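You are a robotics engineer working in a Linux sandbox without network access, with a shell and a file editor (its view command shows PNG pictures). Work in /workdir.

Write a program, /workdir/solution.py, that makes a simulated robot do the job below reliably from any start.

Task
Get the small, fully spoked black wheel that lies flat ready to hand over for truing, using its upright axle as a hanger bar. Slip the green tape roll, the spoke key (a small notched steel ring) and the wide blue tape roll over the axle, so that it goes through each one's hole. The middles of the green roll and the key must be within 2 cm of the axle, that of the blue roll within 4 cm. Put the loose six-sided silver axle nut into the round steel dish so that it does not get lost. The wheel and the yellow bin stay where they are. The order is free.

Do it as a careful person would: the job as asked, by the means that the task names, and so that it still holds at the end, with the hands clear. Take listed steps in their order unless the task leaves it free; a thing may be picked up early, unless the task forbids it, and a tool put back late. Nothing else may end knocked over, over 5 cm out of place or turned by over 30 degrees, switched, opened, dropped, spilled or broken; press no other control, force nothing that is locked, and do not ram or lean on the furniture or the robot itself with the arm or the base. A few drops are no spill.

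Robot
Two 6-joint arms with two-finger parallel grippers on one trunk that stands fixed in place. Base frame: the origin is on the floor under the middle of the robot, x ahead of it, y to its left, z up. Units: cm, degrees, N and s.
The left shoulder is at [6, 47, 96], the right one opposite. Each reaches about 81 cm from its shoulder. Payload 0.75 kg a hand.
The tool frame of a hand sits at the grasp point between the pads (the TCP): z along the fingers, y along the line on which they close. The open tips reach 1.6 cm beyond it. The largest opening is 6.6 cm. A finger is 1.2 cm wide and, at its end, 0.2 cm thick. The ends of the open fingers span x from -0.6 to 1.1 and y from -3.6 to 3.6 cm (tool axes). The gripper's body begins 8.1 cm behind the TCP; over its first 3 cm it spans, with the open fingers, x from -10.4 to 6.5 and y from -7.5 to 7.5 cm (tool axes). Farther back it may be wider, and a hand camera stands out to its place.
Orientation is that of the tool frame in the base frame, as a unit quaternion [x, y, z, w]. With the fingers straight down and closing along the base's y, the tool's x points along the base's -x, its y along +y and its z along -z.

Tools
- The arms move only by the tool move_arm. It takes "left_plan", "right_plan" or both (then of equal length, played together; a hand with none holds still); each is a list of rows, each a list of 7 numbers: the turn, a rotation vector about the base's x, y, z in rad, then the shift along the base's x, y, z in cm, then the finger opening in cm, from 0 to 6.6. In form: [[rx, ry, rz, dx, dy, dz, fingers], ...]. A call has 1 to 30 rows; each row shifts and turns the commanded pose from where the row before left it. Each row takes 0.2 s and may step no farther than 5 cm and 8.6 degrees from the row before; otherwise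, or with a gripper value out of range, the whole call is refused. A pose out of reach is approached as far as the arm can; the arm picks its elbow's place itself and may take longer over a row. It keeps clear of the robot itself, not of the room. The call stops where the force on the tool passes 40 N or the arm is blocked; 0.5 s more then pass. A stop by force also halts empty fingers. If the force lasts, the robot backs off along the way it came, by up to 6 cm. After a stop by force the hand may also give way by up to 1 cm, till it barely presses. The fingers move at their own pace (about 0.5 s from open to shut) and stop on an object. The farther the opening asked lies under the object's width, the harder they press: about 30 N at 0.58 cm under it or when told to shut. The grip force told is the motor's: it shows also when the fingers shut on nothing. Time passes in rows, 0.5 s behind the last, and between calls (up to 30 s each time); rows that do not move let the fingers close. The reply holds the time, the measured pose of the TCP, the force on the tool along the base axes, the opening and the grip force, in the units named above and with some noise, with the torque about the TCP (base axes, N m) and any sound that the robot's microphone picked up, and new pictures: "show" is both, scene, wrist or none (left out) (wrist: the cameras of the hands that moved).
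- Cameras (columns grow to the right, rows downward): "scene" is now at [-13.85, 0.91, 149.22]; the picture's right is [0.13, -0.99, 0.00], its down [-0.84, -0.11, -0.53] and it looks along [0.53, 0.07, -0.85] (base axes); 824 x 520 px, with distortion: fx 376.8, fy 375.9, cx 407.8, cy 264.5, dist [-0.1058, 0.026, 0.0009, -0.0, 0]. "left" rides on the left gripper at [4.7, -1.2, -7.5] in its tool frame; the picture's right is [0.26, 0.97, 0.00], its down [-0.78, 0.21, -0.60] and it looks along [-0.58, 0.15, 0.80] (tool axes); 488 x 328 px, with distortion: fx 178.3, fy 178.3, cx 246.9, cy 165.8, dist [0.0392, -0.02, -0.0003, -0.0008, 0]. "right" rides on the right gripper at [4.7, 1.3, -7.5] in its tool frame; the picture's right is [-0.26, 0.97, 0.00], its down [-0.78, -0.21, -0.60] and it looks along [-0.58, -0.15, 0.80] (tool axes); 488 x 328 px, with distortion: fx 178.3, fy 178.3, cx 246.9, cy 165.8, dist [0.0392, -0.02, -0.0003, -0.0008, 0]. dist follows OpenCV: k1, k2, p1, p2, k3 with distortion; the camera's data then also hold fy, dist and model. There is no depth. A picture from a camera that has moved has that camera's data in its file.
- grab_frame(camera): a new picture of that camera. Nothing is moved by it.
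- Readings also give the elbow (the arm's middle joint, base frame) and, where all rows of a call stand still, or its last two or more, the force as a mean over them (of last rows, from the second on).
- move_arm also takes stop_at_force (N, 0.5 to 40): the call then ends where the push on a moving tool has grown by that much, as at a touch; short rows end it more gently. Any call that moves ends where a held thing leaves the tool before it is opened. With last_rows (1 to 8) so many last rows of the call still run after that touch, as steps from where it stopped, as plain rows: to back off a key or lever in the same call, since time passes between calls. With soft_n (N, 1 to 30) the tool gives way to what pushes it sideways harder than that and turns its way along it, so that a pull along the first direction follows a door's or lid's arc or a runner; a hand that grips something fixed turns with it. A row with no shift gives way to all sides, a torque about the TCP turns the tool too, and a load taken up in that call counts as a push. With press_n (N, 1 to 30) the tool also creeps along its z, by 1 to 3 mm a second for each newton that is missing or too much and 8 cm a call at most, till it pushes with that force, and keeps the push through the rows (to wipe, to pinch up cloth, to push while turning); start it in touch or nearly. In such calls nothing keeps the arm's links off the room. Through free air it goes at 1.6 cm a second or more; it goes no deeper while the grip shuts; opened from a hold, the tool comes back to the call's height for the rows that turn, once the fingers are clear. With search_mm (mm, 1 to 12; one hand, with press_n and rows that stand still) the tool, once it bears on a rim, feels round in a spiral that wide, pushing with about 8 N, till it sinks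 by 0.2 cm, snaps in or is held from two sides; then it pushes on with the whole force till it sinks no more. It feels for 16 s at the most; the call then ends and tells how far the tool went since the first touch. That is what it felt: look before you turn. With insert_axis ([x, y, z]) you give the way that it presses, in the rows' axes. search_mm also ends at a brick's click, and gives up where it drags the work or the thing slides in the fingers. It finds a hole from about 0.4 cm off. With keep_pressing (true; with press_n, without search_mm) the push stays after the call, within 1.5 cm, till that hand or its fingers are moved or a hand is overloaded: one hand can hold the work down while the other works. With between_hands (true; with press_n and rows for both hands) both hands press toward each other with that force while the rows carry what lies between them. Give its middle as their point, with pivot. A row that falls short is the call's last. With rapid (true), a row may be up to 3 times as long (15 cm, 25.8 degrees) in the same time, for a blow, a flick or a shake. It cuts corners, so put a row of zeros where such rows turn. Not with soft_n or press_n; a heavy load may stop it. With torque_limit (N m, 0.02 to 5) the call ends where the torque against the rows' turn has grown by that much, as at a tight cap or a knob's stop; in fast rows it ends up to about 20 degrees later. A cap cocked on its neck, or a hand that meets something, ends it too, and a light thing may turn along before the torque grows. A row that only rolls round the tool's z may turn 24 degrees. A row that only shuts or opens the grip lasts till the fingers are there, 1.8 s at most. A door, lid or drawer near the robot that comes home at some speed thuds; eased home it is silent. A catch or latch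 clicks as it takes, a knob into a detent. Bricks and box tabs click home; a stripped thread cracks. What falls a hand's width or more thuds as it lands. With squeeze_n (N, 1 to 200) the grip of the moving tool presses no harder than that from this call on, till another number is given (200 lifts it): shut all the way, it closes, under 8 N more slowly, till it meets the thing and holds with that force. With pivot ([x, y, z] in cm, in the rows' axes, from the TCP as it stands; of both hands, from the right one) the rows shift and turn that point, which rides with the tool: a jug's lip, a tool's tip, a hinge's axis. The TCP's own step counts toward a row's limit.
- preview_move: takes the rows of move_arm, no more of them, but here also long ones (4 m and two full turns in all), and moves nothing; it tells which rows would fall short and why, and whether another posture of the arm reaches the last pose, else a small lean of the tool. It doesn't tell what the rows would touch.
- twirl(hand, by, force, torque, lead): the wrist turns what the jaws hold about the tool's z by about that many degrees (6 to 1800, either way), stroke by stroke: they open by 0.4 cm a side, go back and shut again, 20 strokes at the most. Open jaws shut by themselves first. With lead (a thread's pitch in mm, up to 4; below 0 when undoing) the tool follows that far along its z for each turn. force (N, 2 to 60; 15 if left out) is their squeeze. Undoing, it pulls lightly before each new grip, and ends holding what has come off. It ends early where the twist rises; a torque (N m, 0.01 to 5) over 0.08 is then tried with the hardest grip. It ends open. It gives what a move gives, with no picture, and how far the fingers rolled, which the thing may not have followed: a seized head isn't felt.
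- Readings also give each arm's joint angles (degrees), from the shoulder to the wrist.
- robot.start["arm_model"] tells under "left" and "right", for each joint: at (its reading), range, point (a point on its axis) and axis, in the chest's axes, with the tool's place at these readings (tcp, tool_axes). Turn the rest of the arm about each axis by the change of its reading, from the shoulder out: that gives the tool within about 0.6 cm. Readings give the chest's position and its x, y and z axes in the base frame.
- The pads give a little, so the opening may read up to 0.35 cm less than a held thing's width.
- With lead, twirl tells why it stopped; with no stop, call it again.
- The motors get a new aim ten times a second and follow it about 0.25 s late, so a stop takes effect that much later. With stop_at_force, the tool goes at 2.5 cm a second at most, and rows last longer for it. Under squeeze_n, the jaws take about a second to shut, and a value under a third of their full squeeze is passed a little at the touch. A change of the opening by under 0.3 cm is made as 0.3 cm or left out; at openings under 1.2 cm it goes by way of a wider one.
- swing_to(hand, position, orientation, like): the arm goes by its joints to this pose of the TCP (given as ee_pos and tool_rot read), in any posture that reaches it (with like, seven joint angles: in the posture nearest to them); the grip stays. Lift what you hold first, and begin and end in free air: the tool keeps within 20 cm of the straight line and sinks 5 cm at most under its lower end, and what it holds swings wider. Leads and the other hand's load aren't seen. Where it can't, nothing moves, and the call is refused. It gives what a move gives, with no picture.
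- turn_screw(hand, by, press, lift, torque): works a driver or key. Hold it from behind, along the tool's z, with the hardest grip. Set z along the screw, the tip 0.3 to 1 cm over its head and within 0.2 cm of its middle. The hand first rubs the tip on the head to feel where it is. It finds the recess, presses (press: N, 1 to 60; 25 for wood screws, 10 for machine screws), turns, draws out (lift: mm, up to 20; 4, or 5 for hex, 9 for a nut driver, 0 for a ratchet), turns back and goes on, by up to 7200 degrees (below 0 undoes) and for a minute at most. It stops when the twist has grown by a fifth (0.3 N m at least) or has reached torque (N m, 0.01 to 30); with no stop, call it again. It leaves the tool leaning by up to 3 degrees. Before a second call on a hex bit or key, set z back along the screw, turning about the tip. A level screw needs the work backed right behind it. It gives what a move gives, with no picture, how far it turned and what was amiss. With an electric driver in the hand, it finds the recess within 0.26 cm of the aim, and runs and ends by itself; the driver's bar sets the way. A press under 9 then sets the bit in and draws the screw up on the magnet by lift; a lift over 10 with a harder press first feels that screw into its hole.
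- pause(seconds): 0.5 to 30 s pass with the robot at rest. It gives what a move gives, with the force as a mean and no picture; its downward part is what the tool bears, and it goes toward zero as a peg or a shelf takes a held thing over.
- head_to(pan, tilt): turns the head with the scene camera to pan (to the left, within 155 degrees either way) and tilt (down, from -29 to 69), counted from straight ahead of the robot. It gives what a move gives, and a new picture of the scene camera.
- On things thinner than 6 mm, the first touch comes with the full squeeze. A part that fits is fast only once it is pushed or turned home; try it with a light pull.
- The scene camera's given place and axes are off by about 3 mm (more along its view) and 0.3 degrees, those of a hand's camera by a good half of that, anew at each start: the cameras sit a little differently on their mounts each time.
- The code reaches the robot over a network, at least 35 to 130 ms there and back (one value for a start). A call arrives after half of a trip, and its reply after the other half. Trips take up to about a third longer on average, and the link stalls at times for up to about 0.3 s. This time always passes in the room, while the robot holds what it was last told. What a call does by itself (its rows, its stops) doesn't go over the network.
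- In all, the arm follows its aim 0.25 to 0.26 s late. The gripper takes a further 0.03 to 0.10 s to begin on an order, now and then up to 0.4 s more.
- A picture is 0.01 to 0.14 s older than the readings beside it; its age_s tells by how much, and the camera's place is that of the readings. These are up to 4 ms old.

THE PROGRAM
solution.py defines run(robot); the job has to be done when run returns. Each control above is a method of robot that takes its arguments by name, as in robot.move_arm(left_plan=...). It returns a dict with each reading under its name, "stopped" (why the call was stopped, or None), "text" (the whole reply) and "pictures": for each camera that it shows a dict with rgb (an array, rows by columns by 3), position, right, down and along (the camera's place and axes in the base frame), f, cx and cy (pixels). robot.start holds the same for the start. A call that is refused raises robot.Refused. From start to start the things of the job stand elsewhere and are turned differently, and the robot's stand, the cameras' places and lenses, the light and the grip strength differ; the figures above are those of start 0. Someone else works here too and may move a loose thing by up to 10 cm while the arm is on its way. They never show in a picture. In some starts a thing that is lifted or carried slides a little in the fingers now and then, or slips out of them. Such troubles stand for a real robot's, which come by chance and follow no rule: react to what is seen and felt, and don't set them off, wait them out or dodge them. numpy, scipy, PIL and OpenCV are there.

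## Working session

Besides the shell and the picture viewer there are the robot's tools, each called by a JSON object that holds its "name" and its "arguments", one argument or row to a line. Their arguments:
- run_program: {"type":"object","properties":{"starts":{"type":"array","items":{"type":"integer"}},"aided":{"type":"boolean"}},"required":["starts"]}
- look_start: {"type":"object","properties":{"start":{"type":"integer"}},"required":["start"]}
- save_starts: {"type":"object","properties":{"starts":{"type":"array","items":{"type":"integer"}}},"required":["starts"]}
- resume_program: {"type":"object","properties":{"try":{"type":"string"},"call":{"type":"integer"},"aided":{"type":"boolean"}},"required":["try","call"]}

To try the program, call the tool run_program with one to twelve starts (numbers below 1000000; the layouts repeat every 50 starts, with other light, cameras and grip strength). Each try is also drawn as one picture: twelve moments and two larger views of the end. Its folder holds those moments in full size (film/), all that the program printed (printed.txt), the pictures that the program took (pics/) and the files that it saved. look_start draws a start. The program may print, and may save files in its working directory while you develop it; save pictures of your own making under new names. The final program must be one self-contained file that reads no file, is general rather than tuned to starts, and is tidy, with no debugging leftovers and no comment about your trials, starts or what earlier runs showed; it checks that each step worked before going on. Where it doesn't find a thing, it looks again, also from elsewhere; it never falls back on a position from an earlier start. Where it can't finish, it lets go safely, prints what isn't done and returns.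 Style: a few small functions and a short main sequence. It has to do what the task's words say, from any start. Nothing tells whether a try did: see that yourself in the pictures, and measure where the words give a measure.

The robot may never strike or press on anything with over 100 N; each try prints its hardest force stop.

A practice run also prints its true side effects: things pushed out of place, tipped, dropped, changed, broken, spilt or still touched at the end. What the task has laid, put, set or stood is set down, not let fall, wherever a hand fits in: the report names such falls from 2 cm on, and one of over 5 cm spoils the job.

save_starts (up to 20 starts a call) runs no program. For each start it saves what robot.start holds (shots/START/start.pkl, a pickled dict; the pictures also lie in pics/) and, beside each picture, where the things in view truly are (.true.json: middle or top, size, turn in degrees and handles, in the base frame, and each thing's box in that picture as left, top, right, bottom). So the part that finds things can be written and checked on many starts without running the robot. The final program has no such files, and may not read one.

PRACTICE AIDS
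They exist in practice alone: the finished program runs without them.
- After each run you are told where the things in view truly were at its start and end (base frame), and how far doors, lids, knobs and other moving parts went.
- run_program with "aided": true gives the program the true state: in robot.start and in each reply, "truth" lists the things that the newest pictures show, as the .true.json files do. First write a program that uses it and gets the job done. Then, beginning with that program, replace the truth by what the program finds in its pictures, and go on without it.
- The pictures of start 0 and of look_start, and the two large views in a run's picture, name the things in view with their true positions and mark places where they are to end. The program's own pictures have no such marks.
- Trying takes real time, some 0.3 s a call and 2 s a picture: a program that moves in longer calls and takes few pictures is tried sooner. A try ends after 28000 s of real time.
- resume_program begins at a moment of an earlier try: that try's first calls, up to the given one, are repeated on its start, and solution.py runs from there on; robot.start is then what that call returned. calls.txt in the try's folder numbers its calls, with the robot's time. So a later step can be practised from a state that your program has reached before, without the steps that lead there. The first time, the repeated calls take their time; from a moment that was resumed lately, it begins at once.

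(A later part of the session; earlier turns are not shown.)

```bash
cd /workdir && cat src/40_hand.py src/50_room.py
```

```text
# ---------------------------------------------------------------- an arm that sees

class Hand(Arm):
    """An arm with its camera. Each picture improves what is known of their errors.

    `error` holds those of the six joints, the head camera's shift and turn, and the wheel's x and y."""

    DOUBT = np.r_[[2.5] * 6, [0.35] * 3, [0.3] * 3, [0.15] * 2]
    DRIFT = np.r_[[0.04] * 6, [0.0] * 6, [0.05] * 2]

    def __init__(self, robot, hand, things):
        super().__init__(robot, hand)
        self.error, self.spread = np.zeros(14), np.diag(self.DOUBT ** 2)
        self.shift, self.shift_spread = np.zeros(3), np.eye(3) * 0.2 ** 2
        self.ledge, self.matched, self.sees_rim = None, 0, False
        self.places, self.in_sight, self.brought = dict.fromkeys(things), set(), set()
        self.held, self.dish_home, self.stations, self.looked_at = None, None, 0, self.q

    def wheel(self, error=None):
        error = self.error if error is None else error
        return self.ledge.corrected(self.ledge.wheel, error[6:12]) + np.r_[error[12:], 0]

    def holds(self):
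        return abs(self.width - self.held.thing.grip.width) < 0.65

    def placed(self, view, error):
        return view.put(forward(self.side, self.q + error[:6]), self.shift)

    def look(self):
        """Take a picture, learn from it and note the loose things that it shows on the ledge."""
        self.play([], 1, show="wrist")
        before = self.error[6:12]
        view = self.study(self.reply["pictures"][self.hand])
        self.in_sight = set()
        for thing, place in self.places.items():
            if place is not None:
                self.places[thing] = self.ledge.corrected(place, self.error[6:12] - before)
            mistakable = thing == DISH and apart(view.position, self.wheel()) < RIM + 2
            if not mistakable and not (self.held and self.held.thing == thing):
                self.find(view, thing)
        return view

    def find(self, view, thing):
        """Note the thing's place if the picture shows it. Where it is expected, a fainter sight will do."""
        front, back, place = self.ledge.front, self.ledge.back, self.places[thing]
        middle = [(front + back) / 2, self.wheel()[1] - 43 * self.side, LEDGE + thing.height]
        top, score = spot(view, thing, middle, (back - front) / 2 - 0.3, 36)
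        if score > thing.sure * (0.8 if place is not None and apart(top, place) < 1 else 1):
            core = thing in (BLUE, GREEN) and fit_core(view, thing, top, UP, [0.5, 0.5, 0.02, 0.002, 0.002])
            self.places[thing] = core[0] if core else top
            self.in_sight.add(thing)

    def study(self, picture):
        view = View(picture)
        view.ride_on(self.reading)
        if self.width > OPEN - 0.05:
            self.fit_fingers(view)
        view.put(TOOL_FRAME, self.shift)
        for side in (-1, 1):
            view.hide((FINGER_CORNERS + [0, self.width / 2, 0]) * [1, side, 1])
        free = view.free.copy()
        if self.held:
            ring = self.held.top + tilted(circle(self.held.thing.radius + 0.2, 16)[:, 0], self.held.normal)
            view.hide(np.r_[ring, ring - self.held.thing.height * self.held.normal])
        self.spread = self.spread + np.diag(self.DRIFT ** 2 + np.r_[0.005 * (self.q - self.looked_at), np.zeros(8)] ** 2)
        self.looked_at = self.q
        self.fit_ledge(view)
        self.sees_rim = self.fit_rim(view)
        view.free = free
        return self.placed(view, self.error)

    def fit_fingers(self, view):
        shares = (np.linspace(0, 1, 8)[:, None] + [-0.05, 0.05])[..., None]
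        strokes = np.concatenate([a + shares * (b - a) for a, b in FINGER_EDGES]) + [0, self.width / 2, 0]
        strokes = np.concatenate([strokes, strokes[:, ::-1] * [1, -1, 1]])
        shift, spread, hits = fit_outline(view.rgb.mean(-1) / 100, view.free, lambda x: view.put(TOOL_FRAME, x).pixels(strokes),
                                          self.shift, self.shift_spread)
        self.dbg = hits
        if hits > 36:
            self.shift, self.shift_spread = shift, spread + np.eye(3) * 0.03 ** 2

    def fit_ledge(self, view):
        error, spread = self.error, self.spread
        for slack in (2, 1) if self.matched > 2 else (5, 2, 1, 1):
            pixels, points = self.ledge.matches(self.placed(view, error), error[6:12], slack)
            self.dbg2 = (len(points), 0, 0)
            if len(points) < 5:
                return

            def misfit(e):
                return (self.placed(view, e).on_plane(pixels, LEDGE) - self.ledge.corrected(points, e[6:12]))[:, :2]
            error, spread = refine(lambda e: misfit(e).ravel() / 0.08, error, self.error, self.spread)
        hits = (np.linalg.norm(misfit(error), axis=1) < 0.15).sum()
        self.dbg2 = (len(points), int(hits), np.median(np.linalg.norm(misfit(self.error), axis=1)).round(2).item(), np.median(np.linalg.norm(misfit(error), axis=1)).round(2).item())
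        if hits >= (5 if self.matched > 2 else 10) and hits > 0.6 * len(points):
            self.error, self.spread, self.matched = error, spread, self.matched + 1

    def fit_rim(self, view):
        """From over the wheel, the rim's black inner edge stands out. Tells whether it was found."""
        eye = self.placed(view, self.error).position - self.wheel()
        self.dbg3 = None
        if np.linalg.norm(eye[:2]) > 15:
            return False
        strokes = circle(RIM_EDGE, 160) - UP
        error, spread, hits = fit_outline(shade(view.rgb), view.free, lambda e: self.placed(view, e).pixels(self.wheel(e) + strokes),
                                          self.error, self.spread, 0.7)
        self.dbg3 = hits
        if hits < (18 if self.held else 50):
            return False
        self.error, self.spread = error, spread
        return True


# ---------------------------------------------------------------- keeping clear

def lofted(*sections, counts):
    """Points on a body that runs along the tool through rectangles (x0, x1, y0, y1, z)."""
    cuts = [a + t * (np.array(b) - a) for a, b in zip(np.array(sections), sections[1:]) for t in np.linspace(0, 1, counts[2])]
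    return np.array([[x, y, c[4], 0] for c in cuts
                     for x in np.linspace(c[0], c[1], counts[0]) for y in np.linspace(c[2], c[3], counts[1])])


FINGER = lofted((-0.05, 0.95, 0, 0.25, 1.6), (-2.65, 2.65, 0.65, 2.7, -5.3), counts=(2, 2, 8))
BODY = np.concatenate([
    lofted((-2, 2.2, -7.5, 7.5, -8.1), (-2, 2, -7.5, 7.5, -10), counts=(2, 9, 2)),
    lofted((4, 6.5, -2.6, 2.6, -7.7), (4, 6.5, -2.6, 2.6, -9.3), counts=(2, 3, 2)),
    lofted((-7, -3, -2.3, 2.3, -8.4), (-11, -3, -2.3, 2.3, -10.3), (-11.6, -3, -2.3, 2.3, -12), counts=(5, 3, 2)),
    [[0, 0, -z, np.interp(z, [14, 16], [2.3, 3.1])] for z in range(11, 24)]])


def outside(*gaps):
    """The distance from a box, given how far a point lies beyond its faces; negative inside."""
    gaps = np.array(gaps)
    return np.linalg.norm(gaps.clip(0), axis=0) + gaps.max(0).clip(None, 0)


def hull(hand, pose, opening):
    """Balls (x, y, z, radius) that outline the hand; the fingers and what they hold come last."""
    finger = FINGER + [0, opening / 2, 0, 0]
    balls = np.concatenate([BODY, finger, finger * [1, -1, 1, 1]])
    balls[:, :3] = pose[0] + balls[:, :3] @ pose[1].T
    if hand.held:
        rim = pose[0] + pose[1] @ hand.held.top + circle(hand.held.thing.radius, 12)[:, 0]
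        balls = np.concatenate([balls, np.c_[rim, np.zeros(12)]])
    return balls


def room(hand, balls, but=None):
    """The least distance of the balls from the wheel, the bin, the ledge, the robot and the loose things."""
    x, y, z, size = np.moveaxis(balls, -1, 0)
    dx, dy = x - hand.wheel()[0], y - hand.wheel()[1]
    r, body = np.hypot(dx, dy), np.arange(x.shape[-1]) < len(BODY)
    gaps = [outside(np.abs(r - RIM + 0.85) - 0.85, np.abs(z - WHEEL_Z) - 1.5),
            outside(r - 19.3, np.abs(z - WHEEL_Z) - 0.2 - 0.19 * (19.3 - r)),
            outside(r - 3, z - AXLE_TOP),
            outside(np.abs(dx) - 11.9, np.abs(dy) - 7.7, z - 90.6),
            outside(x - 17, z - 83.5),
            outside(np.hypot(x - 6, y - shoulder(hand.side)[1]) - 11, z - 100),
            outside(hand.ledge.back + 1.5 - x, z - 84),
            np.where(body, outside(hand.ledge.front - 0.5 - x, z - LEDGE), 9),
            np.where(body, outside(hand.ledge.front - x, 60 + hand.side * dy, z - LEDGE - 3) + 1, 9)]
    for thing, top in hand.places.items():
        if top is not None and thing != but:
            r = np.hypot(x - top[0], y - top[1])
            gaps.append(outside(r - thing.radius, thing.hole - r, z - top[2]))
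    return (np.min(gaps, 0) - size).min()


def raised(pose, by):
    return pose[0] + by * UP, pose[1]


def way_out(hand, pose, grip=None, but=None):
    """Up and back as far as the grip asks, and on to where the hand can rise past the wheel.

    Gives that pose and the least room on the way."""
    opening, back, lift = (grip.opening, grip.back, grip.lift) if grip else (hand.width, 0, 0.0)
    backward = -pose[1][:, 2] * [1, 1, 0] / np.linalg.norm(pose[1][:2, 2])
    shifts = np.r_[np.linspace(0, lift, 3)[:, None] * UP, lift * UP + np.arange(1, 26)[:, None] * backward]
    balls = hull(hand, pose, opening) + np.c_[shifts, 0 * shifts[:, 0]][:, None]
    beside = np.linalg.norm((balls[..., :3] - hand.wheel())[..., :2], axis=-1) - balls[..., 3]
    free = ((beside > RIM + 1.5) | (balls[..., 2] > WHEEL_Z)).all(1)
    free[:2 + back], free[-1] = False, True
    return (pose[0] + shifts[free.argmax()], pose[1]), room(hand, balls[:free.argmax() + 1], but)


def ease(hand, pose):
    """By how many degrees the joints stay inside their handy ranges; negative if they cannot."""
    q = inverse(hand.side, *pose)
    if q is None:
        return -99.0
    return min((q - [-80, -70, 45, -10, 15, -160]).min(), ([110, 62, 160, 150, 120, 160] - q).min())


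def best_way(hand, ways, pose_of, grip, but=None):
    """Of the ways (heading, slant, ...) to a pose, the one that suits the hand best, and the room that it leaves."""
    def worth(way):
        pose = pose_of(way)
        gate, space = way_out(hand, pose, grip, but)
        joints = min(ease(hand, p) for p in (pose, gate, raised(gate, HIGH - gate[0][2])))
        return (joints >= 0, min(space, 1.2) + 0.3 * min(space, 2.5) + 0.02 * min(joints, 15)
                - 0.002 * abs(hand.side * way[0] - 60) - 0.01 * abs(way[1] - 37), way, space)
    reachable, _, way, space = max(map(worth, ways))
    if not reachable:
        raise Trouble("the place is out of reach")
    return way, space


def travel(hand, goal, opening=None):
    """Go to a pose in free air: out from under the wheel, up as far as needed, across and down."""
    gate, _ = way_out(hand, hand.pose())
    for height in (85, 90, 98, HIGH):
        top = max(height, gate[0][2], goal[0][2])
        start, end = raised(gate, top - gate[0][2]), raised(goal, top - goal[0][2])
        if room(hand, np.array([hull(hand, pose, opening or hand.width) for pose in steps(start, end, 2, 5)])) > 1.3:
            break
    for pose, pace in ((gate, SLOW), (start, FAST), (end, FAST), (goal, FAST)):
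        if len(steps(hand.pose(), pose, 0.5, 2)) > 1:
            hand.follow(pose, pace)
        if pose is start and opening:
            hand.opening = opening
    if abs(hand.width - (opening or hand.width)) > 0.3:
        hand.grip(opening)
```

```bash
cd /workdir && cat src/60_job.py; cat devtail.py; cat dev.py; cat show.py
```

```text
# ---------------------------------------------------------------- taking and setting down

# What a hand holds: the middle of its top and its normal in the tool's axes, and the pose and slant it was taken at.
Held = namedtuple("Held", "thing top normal origin slant")
HEADINGS = np.arange(0, 136, 5)
# Where the hand looks from: its place from the wheel's middle (forward, outward), its height, heading and slant.
STATIONS = [(-3, 38, 97, 60, 40), (-3, 11, 105, 75, 42), (-6, 28, 90, 60, 32), (6, 46, 93, 75, 38), (9, 25, 90, 75, 45),
            (-6, 54, 93, 90, 32), (-12, 25, 90, 90, 38), (9, 58, 93, 45, 45), (3, 13, 99, 60, 45), (-3, 22, 99, 90, 32),
            (-9, 58, 93, 60, 32), (-6, 14, 99, 80, 42), (9, 28, 93, 60, 32)]
PARKED = -3, 38, 108, 60, 40


def station(hand, forward_by, outward_by, height, heading, slant):
    return np.r_[hand.wheel()[:2] + [forward_by, -hand.side * outward_by], height], slanted(hand.side * heading, slant)


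def search(hand, thing):
    """Look from station after station, never twice alike, till the hand knows its errors and where its things lie."""
    for where in STATIONS:
        missing = {other for other, place in hand.places.items() if place is None} - {hand.held and hand.held.thing}
        if hand.matched and hand.stations > 2 and not missing:
            return
        tcp, axes = station(hand, *where)
        travel(hand, (tcp + level(137 * hand.stations), axes), None if hand.held else OPEN)
        hand.look()
        hand.stations += 1
    if not hand.matched or hand.places[thing] is None:
        raise Trouble(f"the {thing.name} is not in sight")


def watch(hand, thing, must_show=True):
    """Look again on the way to a thing, and make sure that it is still there."""
    before = hand.places[thing]
    hand.look()
    if must_show and thing not in hand.in_sight:
        hand.places[thing] = None
    if hand.places[thing] is None or apart(hand.places[thing], before) > 1.2:
        raise Trouble(f"the {thing.name} is not where it was")


def over_axle(hand, slant):
    """The pose over the axle, at this slant, that is handiest for the arm."""
    poses = (station(hand, 0, 0, 102, heading, slant) for heading in range(40, 80, 5))
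    return max(poses, key=partial(ease, hand))


def grasp_pose(hand, thing, way, up=0.0, back=0.0):
    (heading, slant, aside), grip = way, thing.grip
    axes = slanted(heading, slant)
    tips = hand.places[thing] + (grip.ahead - back) * level(heading) + aside * level(heading + 90)
    return tips + (grip.above + up - thing.height) * UP - axes @ TIP, axes


def ways_to(hand, thing):
    """The headings, slants and sides that a thing can be taken from. A ring keeps its slant up to the axle."""
    slants = [slant for slant in range(31, 52, 2) if thing not in HUNG or ease(hand, over_axle(hand, slant)) > 8]
    return product(hand.side * HEADINGS, slants + [15, 23] * (thing == NUT), {thing.grip.aside, -thing.grip.aside})


def plan(hand, thing):
    return best_way(hand, ways_to(hand, thing), partial(grasp_pose, hand, thing), thing.grip, thing)


def let_go(hand, opening, lift):
    hand.held = None
    hand.grip(opening)
    hand.follow(raised(hand.pose(), lift), SLOW)


def pick(hand, thing, way):
    """Take a thing off the ledge, correcting the way by a picture at each stage."""
    grip, pose = thing.grip, partial(grasp_pose, hand, thing, way)

    def gate():
        return way_out(hand, pose(), grip, thing)[0]

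    print("plan", thing.name, way, round(way_out(hand, pose(), grip, thing)[1], 2), gate()[0] - pose()[0])
    if way_out(hand, pose(), grip, thing)[1] < -0.6:
        raise Trouble(f"there is no room for the hand at the {thing.name}")
    travel(hand, raised(gate(), max(86 - gate()[0][2], 3)), OPEN)
    watch(hand, thing, False)
    hand.opening = grip.opening
    hand.follow(raised(gate(), 1.5), 1.0)
    watch(hand, thing, False)
    hand.follow(gate(), 0.5)
    if apart(gate()[0], pose()[0]) > 4.5:
        hand.follow(pose(grip.lift, 4), SLOW)
    watch(hand, thing)
    if grip.back:
        hand.settle(pose(grip.lift, 3.5), 0.1)
    hand.follow(pose(grip.lift), 0.5)
    watch(hand, thing, thing != DISH)
    hand.follow(pose(), 0.5)
    hand.settle(pose(), 0.15)
    hand.grip(0.0)
    print("width", hand.width, hand.pose()[0] - pose()[0])
    tcp, axes = hand.pose()
    hand.held = Held(thing, axes.T @ (hand.places[thing] - tcp), axes.T @ UP, (tcp, axes), way[1])
    hand.places[thing] = None
    if not hand.holds():
        raise Trouble(f"the fingers missed the {thing.name}")
    hand.follow(raised(hand.pose(), 0.35), 0.3)


def set_down(hand, pose, grip):
    """Bring what the hand holds to a pose, let go and rise."""
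    gate = way_out(hand, pose, grip)[0]
    travel(hand, raised(gate, 3))
    for goal, pace in ((gate, 1.0), (raised(pose, grip.lift), SLOW), (pose, 0.5)):
        hand.follow(goal, pace)
    let_go(hand, grip.opening, grip.lift)


def put_back(hand):
    set_down(hand, raised(hand.held.origin, 0.7), hand.held.thing.grip)


# ---------------------------------------------------------------- the rings

# For each ring: the height of its underside when it is let go, of its top at rest, and how far off the axle it may be.
HUNG = {BLUE: (96.3, 98.15, 3.0), GREEN: (97.9, 98.8, 1.4), KEY: (99.0, 99.7, 1.2)}


def measure_hold(hand):
    """Look where the held ring sits in the fingers and where the axle is. If the ring does not show, put it back."""
    view, thing = hand.look(), hand.held.thing
    tcp, axes = hand.pose()
    sunk = [0] if thing == KEY else [0, 0.6, 1.2, 1.8]
    top, score = max((spot(view, thing, tcp + axes @ hand.held.top - by * UP, 2, 2) for by in sunk), key=lambda find: find[1])
    found = (top, UP) if thing == KEY else fit_core(view, thing, top, axes @ hand.held.normal, [0.3, 0.3, 0.3, 0.08, 0.08])
    print("hold", round(score, 2), found and (axes.T @ (found[0] - tcp) - hand.held.top, found[1]))
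    if score < 0.7 * thing.sure or not found:
        put_back(hand)
        raise Trouble(f"the {thing.name} sat badly in the fingers")
    hand.held = hand.held._replace(top=axes.T @ (found[0] - tcp), normal=axes.T @ found[1])
    return found[0]


def slip_over_axle(hand):
    """Lower the held ring round the axle and let go just over where it comes to rest."""
    thing, axes = hand.held.thing, over_axle(hand, hand.held.slant)[1]

    def pose_at(underside):
        return np.r_[hand.wheel()[:2], underside + thing.height] - axes @ hand.held.top, axes

    travel(hand, pose_at(AXLE_TOP + 3))
    for underside in (AXLE_TOP + 1.5, AXLE_TOP + 0.6):
        measure_hold(hand)
        if not hand.sees_rim:
            raise Trouble("the wheel's rim is not in sight")
        hand.follow(pose_at(underside), 0.5)
    hand.settle(pose_at(AXLE_TOP + 0.6), 0.15)
    hand.follow(pose_at(HUNG[thing][0]), 0.3)
    print("hold at rest", hand.pose()[0] - pose_at(HUNG[thing][0])[0])
    if apart(measure_hold(hand), hand.wheel()) > thing.hole - 0.3 or hand.pose()[0][2] > pose_at(AXLE_TOP - 0.3)[0][2]:
        raise Trouble(f"the {thing.name} did not go over the axle")
    let_go(hand, min(OPEN, hand.width + 1.2), 106 - hand.pose()[0][2])


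def hangs(hand, ring):
    """Whether a look from above shows the ring round the axle. Only if not is it looked for on the ledge again."""
    _, height, limit = HUNG[ring]
    hand.places.pop(ring, None)
    for where in ((-1, 0, 106, 55, 40), (-2, 2, 108, 65, 44)):
        travel(hand, station(hand, *where), OPEN)
        top, score = spot(hand.look(), ring, np.r_[hand.wheel()[:2], height], 5, 5)
        print("hold: hangs", ring.name, top - hand.wheel(), round(score, 2))
        if score > 0.8 * ring.sure and apart(top, hand.wheel()) < limit:
            return True
    hand.places[ring] = None
    return False


def hang(hand, ring):
    """Bring a ring to the axle, unless it was brought before and still hangs there."""
    if not hand.held:
        if ring in hand.brought and hangs(hand, ring):
            return
        search(hand, ring)
        pick(hand, ring, plan(hand, ring)[0])
    hand.brought.add(ring)
    slip_over_axle(hand)
    if not hangs(hand, ring):
        raise Trouble(f"the {ring.name} is not seen on the axle")


# ---------------------------------------------------------------- the nut and its dish

def slide_dish(hand, goal):
    """Pinch the dish's wall and slide it over the ledge. Where it stood at first and the hold on it are kept."""
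    def tighter_end(way):
        tcp, axes = grasp_pose(hand, DISH, way)
        ends = (tcp, axes), (tcp + (goal - hand.places[DISH]) * [1, 1, 0], axes)
        return min(ends, key=lambda pose: way_out(hand, pose, DISH.grip, DISH)[1])

    way = hand.dish_home[1] if hand.dish_home else best_way(hand, ways_to(hand, DISH), tighter_end, DISH.grip, DISH)[0]
    pick(hand, DISH, way)
    tcp, axes = hand.pose()
    top = tcp + axes @ hand.held.top
    hand.dish_home = hand.dish_home or (top, way)
    hand.follow((tcp + (goal - top) * [1, 1, 0], axes), SLOW)
    hand.look()
    let_go(hand, DISH.grip.opening, DISH.grip.lift)
    search(hand, DISH)


def make_way(hand):
    """Slide the dish away from the nut, no farther than needed, if that gives the hand more room to take the nut."""
    dish, outward = hand.places[DISH], hand.places[DISH][1] - hand.wheel()[1]

    def allowed(shift):
        return (hand.ledge.front + 6 < dish[0] + shift[0] < hand.ledge.back - 4 or not shift[0]) and \
            min(outward, 36) <= outward + shift[1] <= max(outward, 52) and shift @ (dish - hand.places[NUT]) >= 0

    def worth(shift):
        hand.places[DISH] = dish + 0.7 * shift
        space = plan(hand, NUT)[1]
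        hand.places[DISH] = dish
        return min(space, 0.55) - 0.005 * np.linalg.norm(shift) - 0.1 * shift.any()

    if plan(hand, NUT)[1] < 0.4:
        shift = max(filter(allowed, np.array(list(product((0, -5, 5), (0, -6, 6, 12, 18, 24), [0])))), key=worth)
        print("plan shift", shift)
        if shift.any():
            slide_dish(hand, dish + shift)


def lower_into_dish(hand):
    """Set the held nut down on the floor of the dish."""
    def pose_of(way):
        heading, slant, ahead = way
        axes = slanted(heading, slant)
        return np.r_[hand.places[DISH][:2], DISH_FLOOR + 0.45] + ahead * level(heading) - axes @ TIP, axes

    search(hand, DISH)
    grip = NUT.grip._replace(lift=5.5)
    way, space = best_way(hand, product(hand.side * HEADINGS, (20, 25, 30, 35), (-3, 0, 2)), pose_of, grip)
    print("plan dish", way, round(space, 2))
    travel(hand, raised(way_out(hand, pose_of(way), grip)[0], 4))
    watch(hand, DISH)
    set_down(hand, pose_of(way), grip)
    hand.grip(OPEN)
    hand.look()


def in_dish(hand):
    search(hand, NUT)
    search(hand, DISH)
    return apart(hand.places[NUT], hand.places[DISH]) < DISH.radius


def stow(hand, nut):
    if not hand.held:
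        if in_dish(hand):
            return
        make_way(hand)
        pick(hand, nut, plan(hand, nut)[0])
    lower_into_dish(hand)
    if not in_dish(hand):
        raise Trouble("the nut is not in the dish")


def bring_back(hand, dish):
    """Return the dish to its place if it had to make way."""
    if hand.dish_home:
        search(hand, dish)
        if apart(hand.places[dish], hand.dish_home[0]) > 2:
            slide_dish(hand, hand.dish_home[0])
        if apart(hand.places[dish], hand.dish_home[0]) > 2:
            raise Trouble("the dish is not back in its place")


# ---------------------------------------------------------------- the job

def set_up(robot):
    """Clear the head camera's view, map the ledge and bring both hands to their own side of the wheel."""
    hands = Hand(robot, "left", (NUT, DISH)), Hand(robot, "right", HUNG)
    for hand in hands:
        hand.play(steps(hand.command, (np.array([27, -52.0 * hand.side, 114]), turn(1, 180)), 4, 8), 1)
    for pan, tilt in ((0, 48), (8, 42), (-8, 54)):
        view = View(robot.head_to(pan=pan, tilt=tilt)["pictures"]["scene"])
        wheel = find_wheel(view)
        if wheel is not None:
            ledge = Ledge(view, wheel)
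            for hand in hands:
                hand.ledge = ledge
                hand.swing(*station(hand, *PARKED))
            return hands
    raise Trouble("the wheel is not in sight")


def withdraw(hand, _):
    travel(hand, station(hand, *PARKED))


def attempt(step, hand, thing=None):
    """Do a step, beginning again after any trouble. Tells whether it worked."""
    for _ in range(8):
        try:
            if hand.held and (hand.held.thing == DISH or not hand.holds()):
                let_go(hand, hand.held.thing.grip.opening, hand.held.thing.grip.lift)
            if hand.held and hand.held.thing != thing:
                put_back(hand)
            step(hand, thing)
            return True
        except (Trouble, hand.robot.Refused) as trouble:
            print(f"again: {trouble}")
    return False


def run(robot):
    try:
        left, right = set_up(robot)
    except (Trouble, robot.Refused) as trouble:
        print(f"NOT DONE: nothing could be begun, as {trouble}")
        return
    for ring in HUNG:
        attempt(hang, right, ring)
    done = {f"the {ring.name} is on the axle": attempt(hang, right, ring) for ring in HUNG}
    done["the right hand is clear"] = attempt(withdraw, right)
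    done["the nut is in the dish"] = attempt(stow, left, NUT)
    done["the dish is in its place"] = attempt(bring_back, left, DISH)
    done["the left hand is clear"] = attempt(withdraw, left)
    for what, worked in done.items():
        print("done:" if worked else "NOT DONE:", what)


# ======== development only
import pickle
np.set_printoptions(suppress=True, precision=2, linewidth=200)
_LOG = []
_dbg, _print = open('dbg.txt', 'w'), print
def print(*a):
    _print(*a, file=_dbg, flush=True)
    if not str(a[0]).startswith((' ', 'plan', 'width', 'hold', '{')): _print(*a)
_SHORT = {'front axle nut': 'nut', 'insulating tape': 'green', 'masking tape': 'blue', 'parts bin': 'bin', 'small laced wheel': 'wheel', 'spoke key': 'key', 'steel parts dish': 'dish'}
_look, _run = Hand.look, run
def _dev_look(self, *a, **k):
    v = _look(self, *a, **k)
    T = {_SHORT[t['name']]: t for t in self.reply.get('truth', []) if t['name'] in _SHORT}
    p, R = self.pose()
    _LOG.append(dict(hand=self.hand, q=self.q, reading=self.reading, width=self.width, pic=self.reply['pictures'][self.hand], truth=T, pose=(p, R), error=self.error,
                     shift=self.shift, wheel=self.wheel(), cam=(v.position, v.axes), free=np.packbits(v.free > .5), front=self.ledge.front, back=self.ledge.back,
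                     held=self.held and (self.held.thing.name, self.held.top, self.held.normal), places={t.name: x for t, x in self.places.items()}))
    print(f"  look {len(_LOG)-1} {self.hand[0]} t={self.reply['time_s']:.0f} tcp-W", p - self.wheel() * [1, 1, 0], 'w', self.width, 'F', round(np.linalg.norm(self.reply[self.hand + '_ft_force'])), 'ledge', getattr(self, 'dbg2', None), 'rim', getattr(self, 'dbg3', None),
          {t.name.split()[-1 if t in (KEY, NUT, DISH) else 0]: (self.places[t] - self.wheel() * [1, 1, 0]).round(1).tolist() for t in self.in_sight})
    if self.held and self.held.thing != NUT:
        print('       held est', p + R @ (self.held.top - self.held.normal * self.held.thing.height / 2) - self.wheel() * [1, 1, 0])
    if T:
        W = np.array(T['wheel']['centre']) * [1, 1, 0] if 'wheel' in T else _dev_look.W
        _dev_look.W = W
        print('       true', 'W', W[:2], {n: ((np.array(t['centre']) - W).round(1).tolist(), t['tilt'], t['yaw']) for n, t in T.items() if n not in ('wheel', 'bin') and (n in ('nut', 'dish')) == (self.hand == 'left')})
    return v
Hand.look = _dev_look
class _Spy:
    def __init__(s, r): s.r = r; s.n = 0
    def __getattr__(s, k):
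        f = getattr(s.r, k)
        if not callable(f) or k == 'Refused': return f
        def g(**a):
            o = f(**a); s.n += 1
            if k == 'head_to': _LOG0.append(o['pictures']['scene'])
            if o.get('stopped') or 'sound' in o.get('text', '').lower() or o.get('sounds'): print('  !! call', s.n, o.get('stopped'), '|', [l for l in o['text'].splitlines() if 'sound' in l.lower() or 'heard' in l.lower()])
            return o
        return g
_LOG0 = []
def run(robot):
    for t in robot.start.get('truth', []):
        if t['name'] == 'small laced wheel': _dev_look.W = np.array(t['centre']) * [1, 1, 0]
    try:
        _run(_Spy(robot))
    finally:
        pickle.dump((_LOG0, _LOG), open('log.pkl', 'wb'))
from common import *
np.set_printoptions(suppress=True,precision=2,linewidth=200)
for f in sorted(glob.glob('/workdir/src/*.py')): exec(compile(open(f).read(),f,'exec'))
DATA=sorted(glob.glob('/workdir/runs/00[67]_start*'))
def data(d):
    L=pickle.load(open(d+'/log.pkl','rb'))
    sc=[e for t,e in L if t=='scene'][0]; pics=[e for t,e in L if t=='pic']
    T={NAMES.get(t['name'],t['name']):np.array(t['centre']) for t in sc['truth']}
    for e in pics: e['T']={**T,**{NAMES.get(t['name'],t['name']):np.array(t['centre']) for t in e['truth']}}
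    return sc,pics,T
def handview(e,err=0):
    v=View(e['pic']); v.ride_on(e['reading'],e['width']); v.put(forward(SIDE[e['hand']],e['q']+err)); return v
class Fake:
    def __init__(s): s.start=load(0)
def replay(d):
    sc,pics,T=data(d); sv=View(sc['pic']); ledge=Ledge(sv,find_wheel(sv)); H={h:Hand(Fake(),h,()) for h in SIDE}
    for e in pics:
        a=H[e['hand']]; a.ledge=ledge; a.q,a.reading,a.width=e['q'],e['reading'],e['width']; a.before=a.pose(); a.wb=a.wheel(); a.dbg=None
        yield a,e,a.study(e['pic'])
def looks(run):
    return pickle.load(open(glob.glob(f'/workdir/runs/{run}')[0]+'/log.pkl','rb'))[1]
def lview(e):
    v=View(e['pic']); v.ride_on(e['reading']); v.position,v.axes=e['cam']; v.free=np.unpackbits(e['free']).reshape(v.free.shape).astype(np.float32); return v
def draw(e):
    v=lview(e); im=(v.rgb*(.6+.4*v.free[...,None])*1.15).clip(0,255).astype(np.uint8).copy(); W=e['wheel']
    for P in (W+circle(RIM_EDGE,60)[:,0]-UP,np.r_[W[:2],AXLE_TOP]+circle(.45,8)[:,0]):
        for p in v.pixels(P): cv2.circle(im,tuple(p.round().astype(int)),0,(255,0,0),1)
    return im
def relook(run,things=False):
    S,L=pickle.load(open(glob.glob(f'/workdir/runs/{run}')[0]+'/log.pkl','rb'))
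    sv=View(S[-1]); ledge=Ledge(sv,find_wheel(sv)); H={'left':Hand(Fake(),'left',(NUT,DISH)),'right':Hand(Fake(),'right',(BLUE,GREEN,KEY))}
    TH={t.name:t for t in (BLUE,GREEN,KEY,NUT,DISH)}
    for e in L:
        a=H[e['hand']]; a.ledge=ledge; a.q,a.reading,a.width=e['q'],e['reading'],e['width']
        a.held=e['held'] and Held(TH[e['held'][0]],e['held'][1],e['held'][2],0,0)
        yield a,e,a.study(e['pic'])
from dev import *
import sys
ims=[]
for a in sys.argv[1:]:
    r,ks=a.split(':'); r=r.replace('.','_start'); L=looks(r.zfill(len(r)+3-len(r.split('_')[0])))
    for k in ks.split(','):
        for i in (range(int(k.split('-')[0]),min(len(L),int(k.split('-')[1])+1)) if '-' in k[1:] else [int(k)]):
            im=draw(L[i]); cv2.putText(im,f'{r} {i}',(4,14),0,.45,(255,255,0)); ims.append(im)
sheet(ims,3 if len(ims)!=4 else 2,'a')
```

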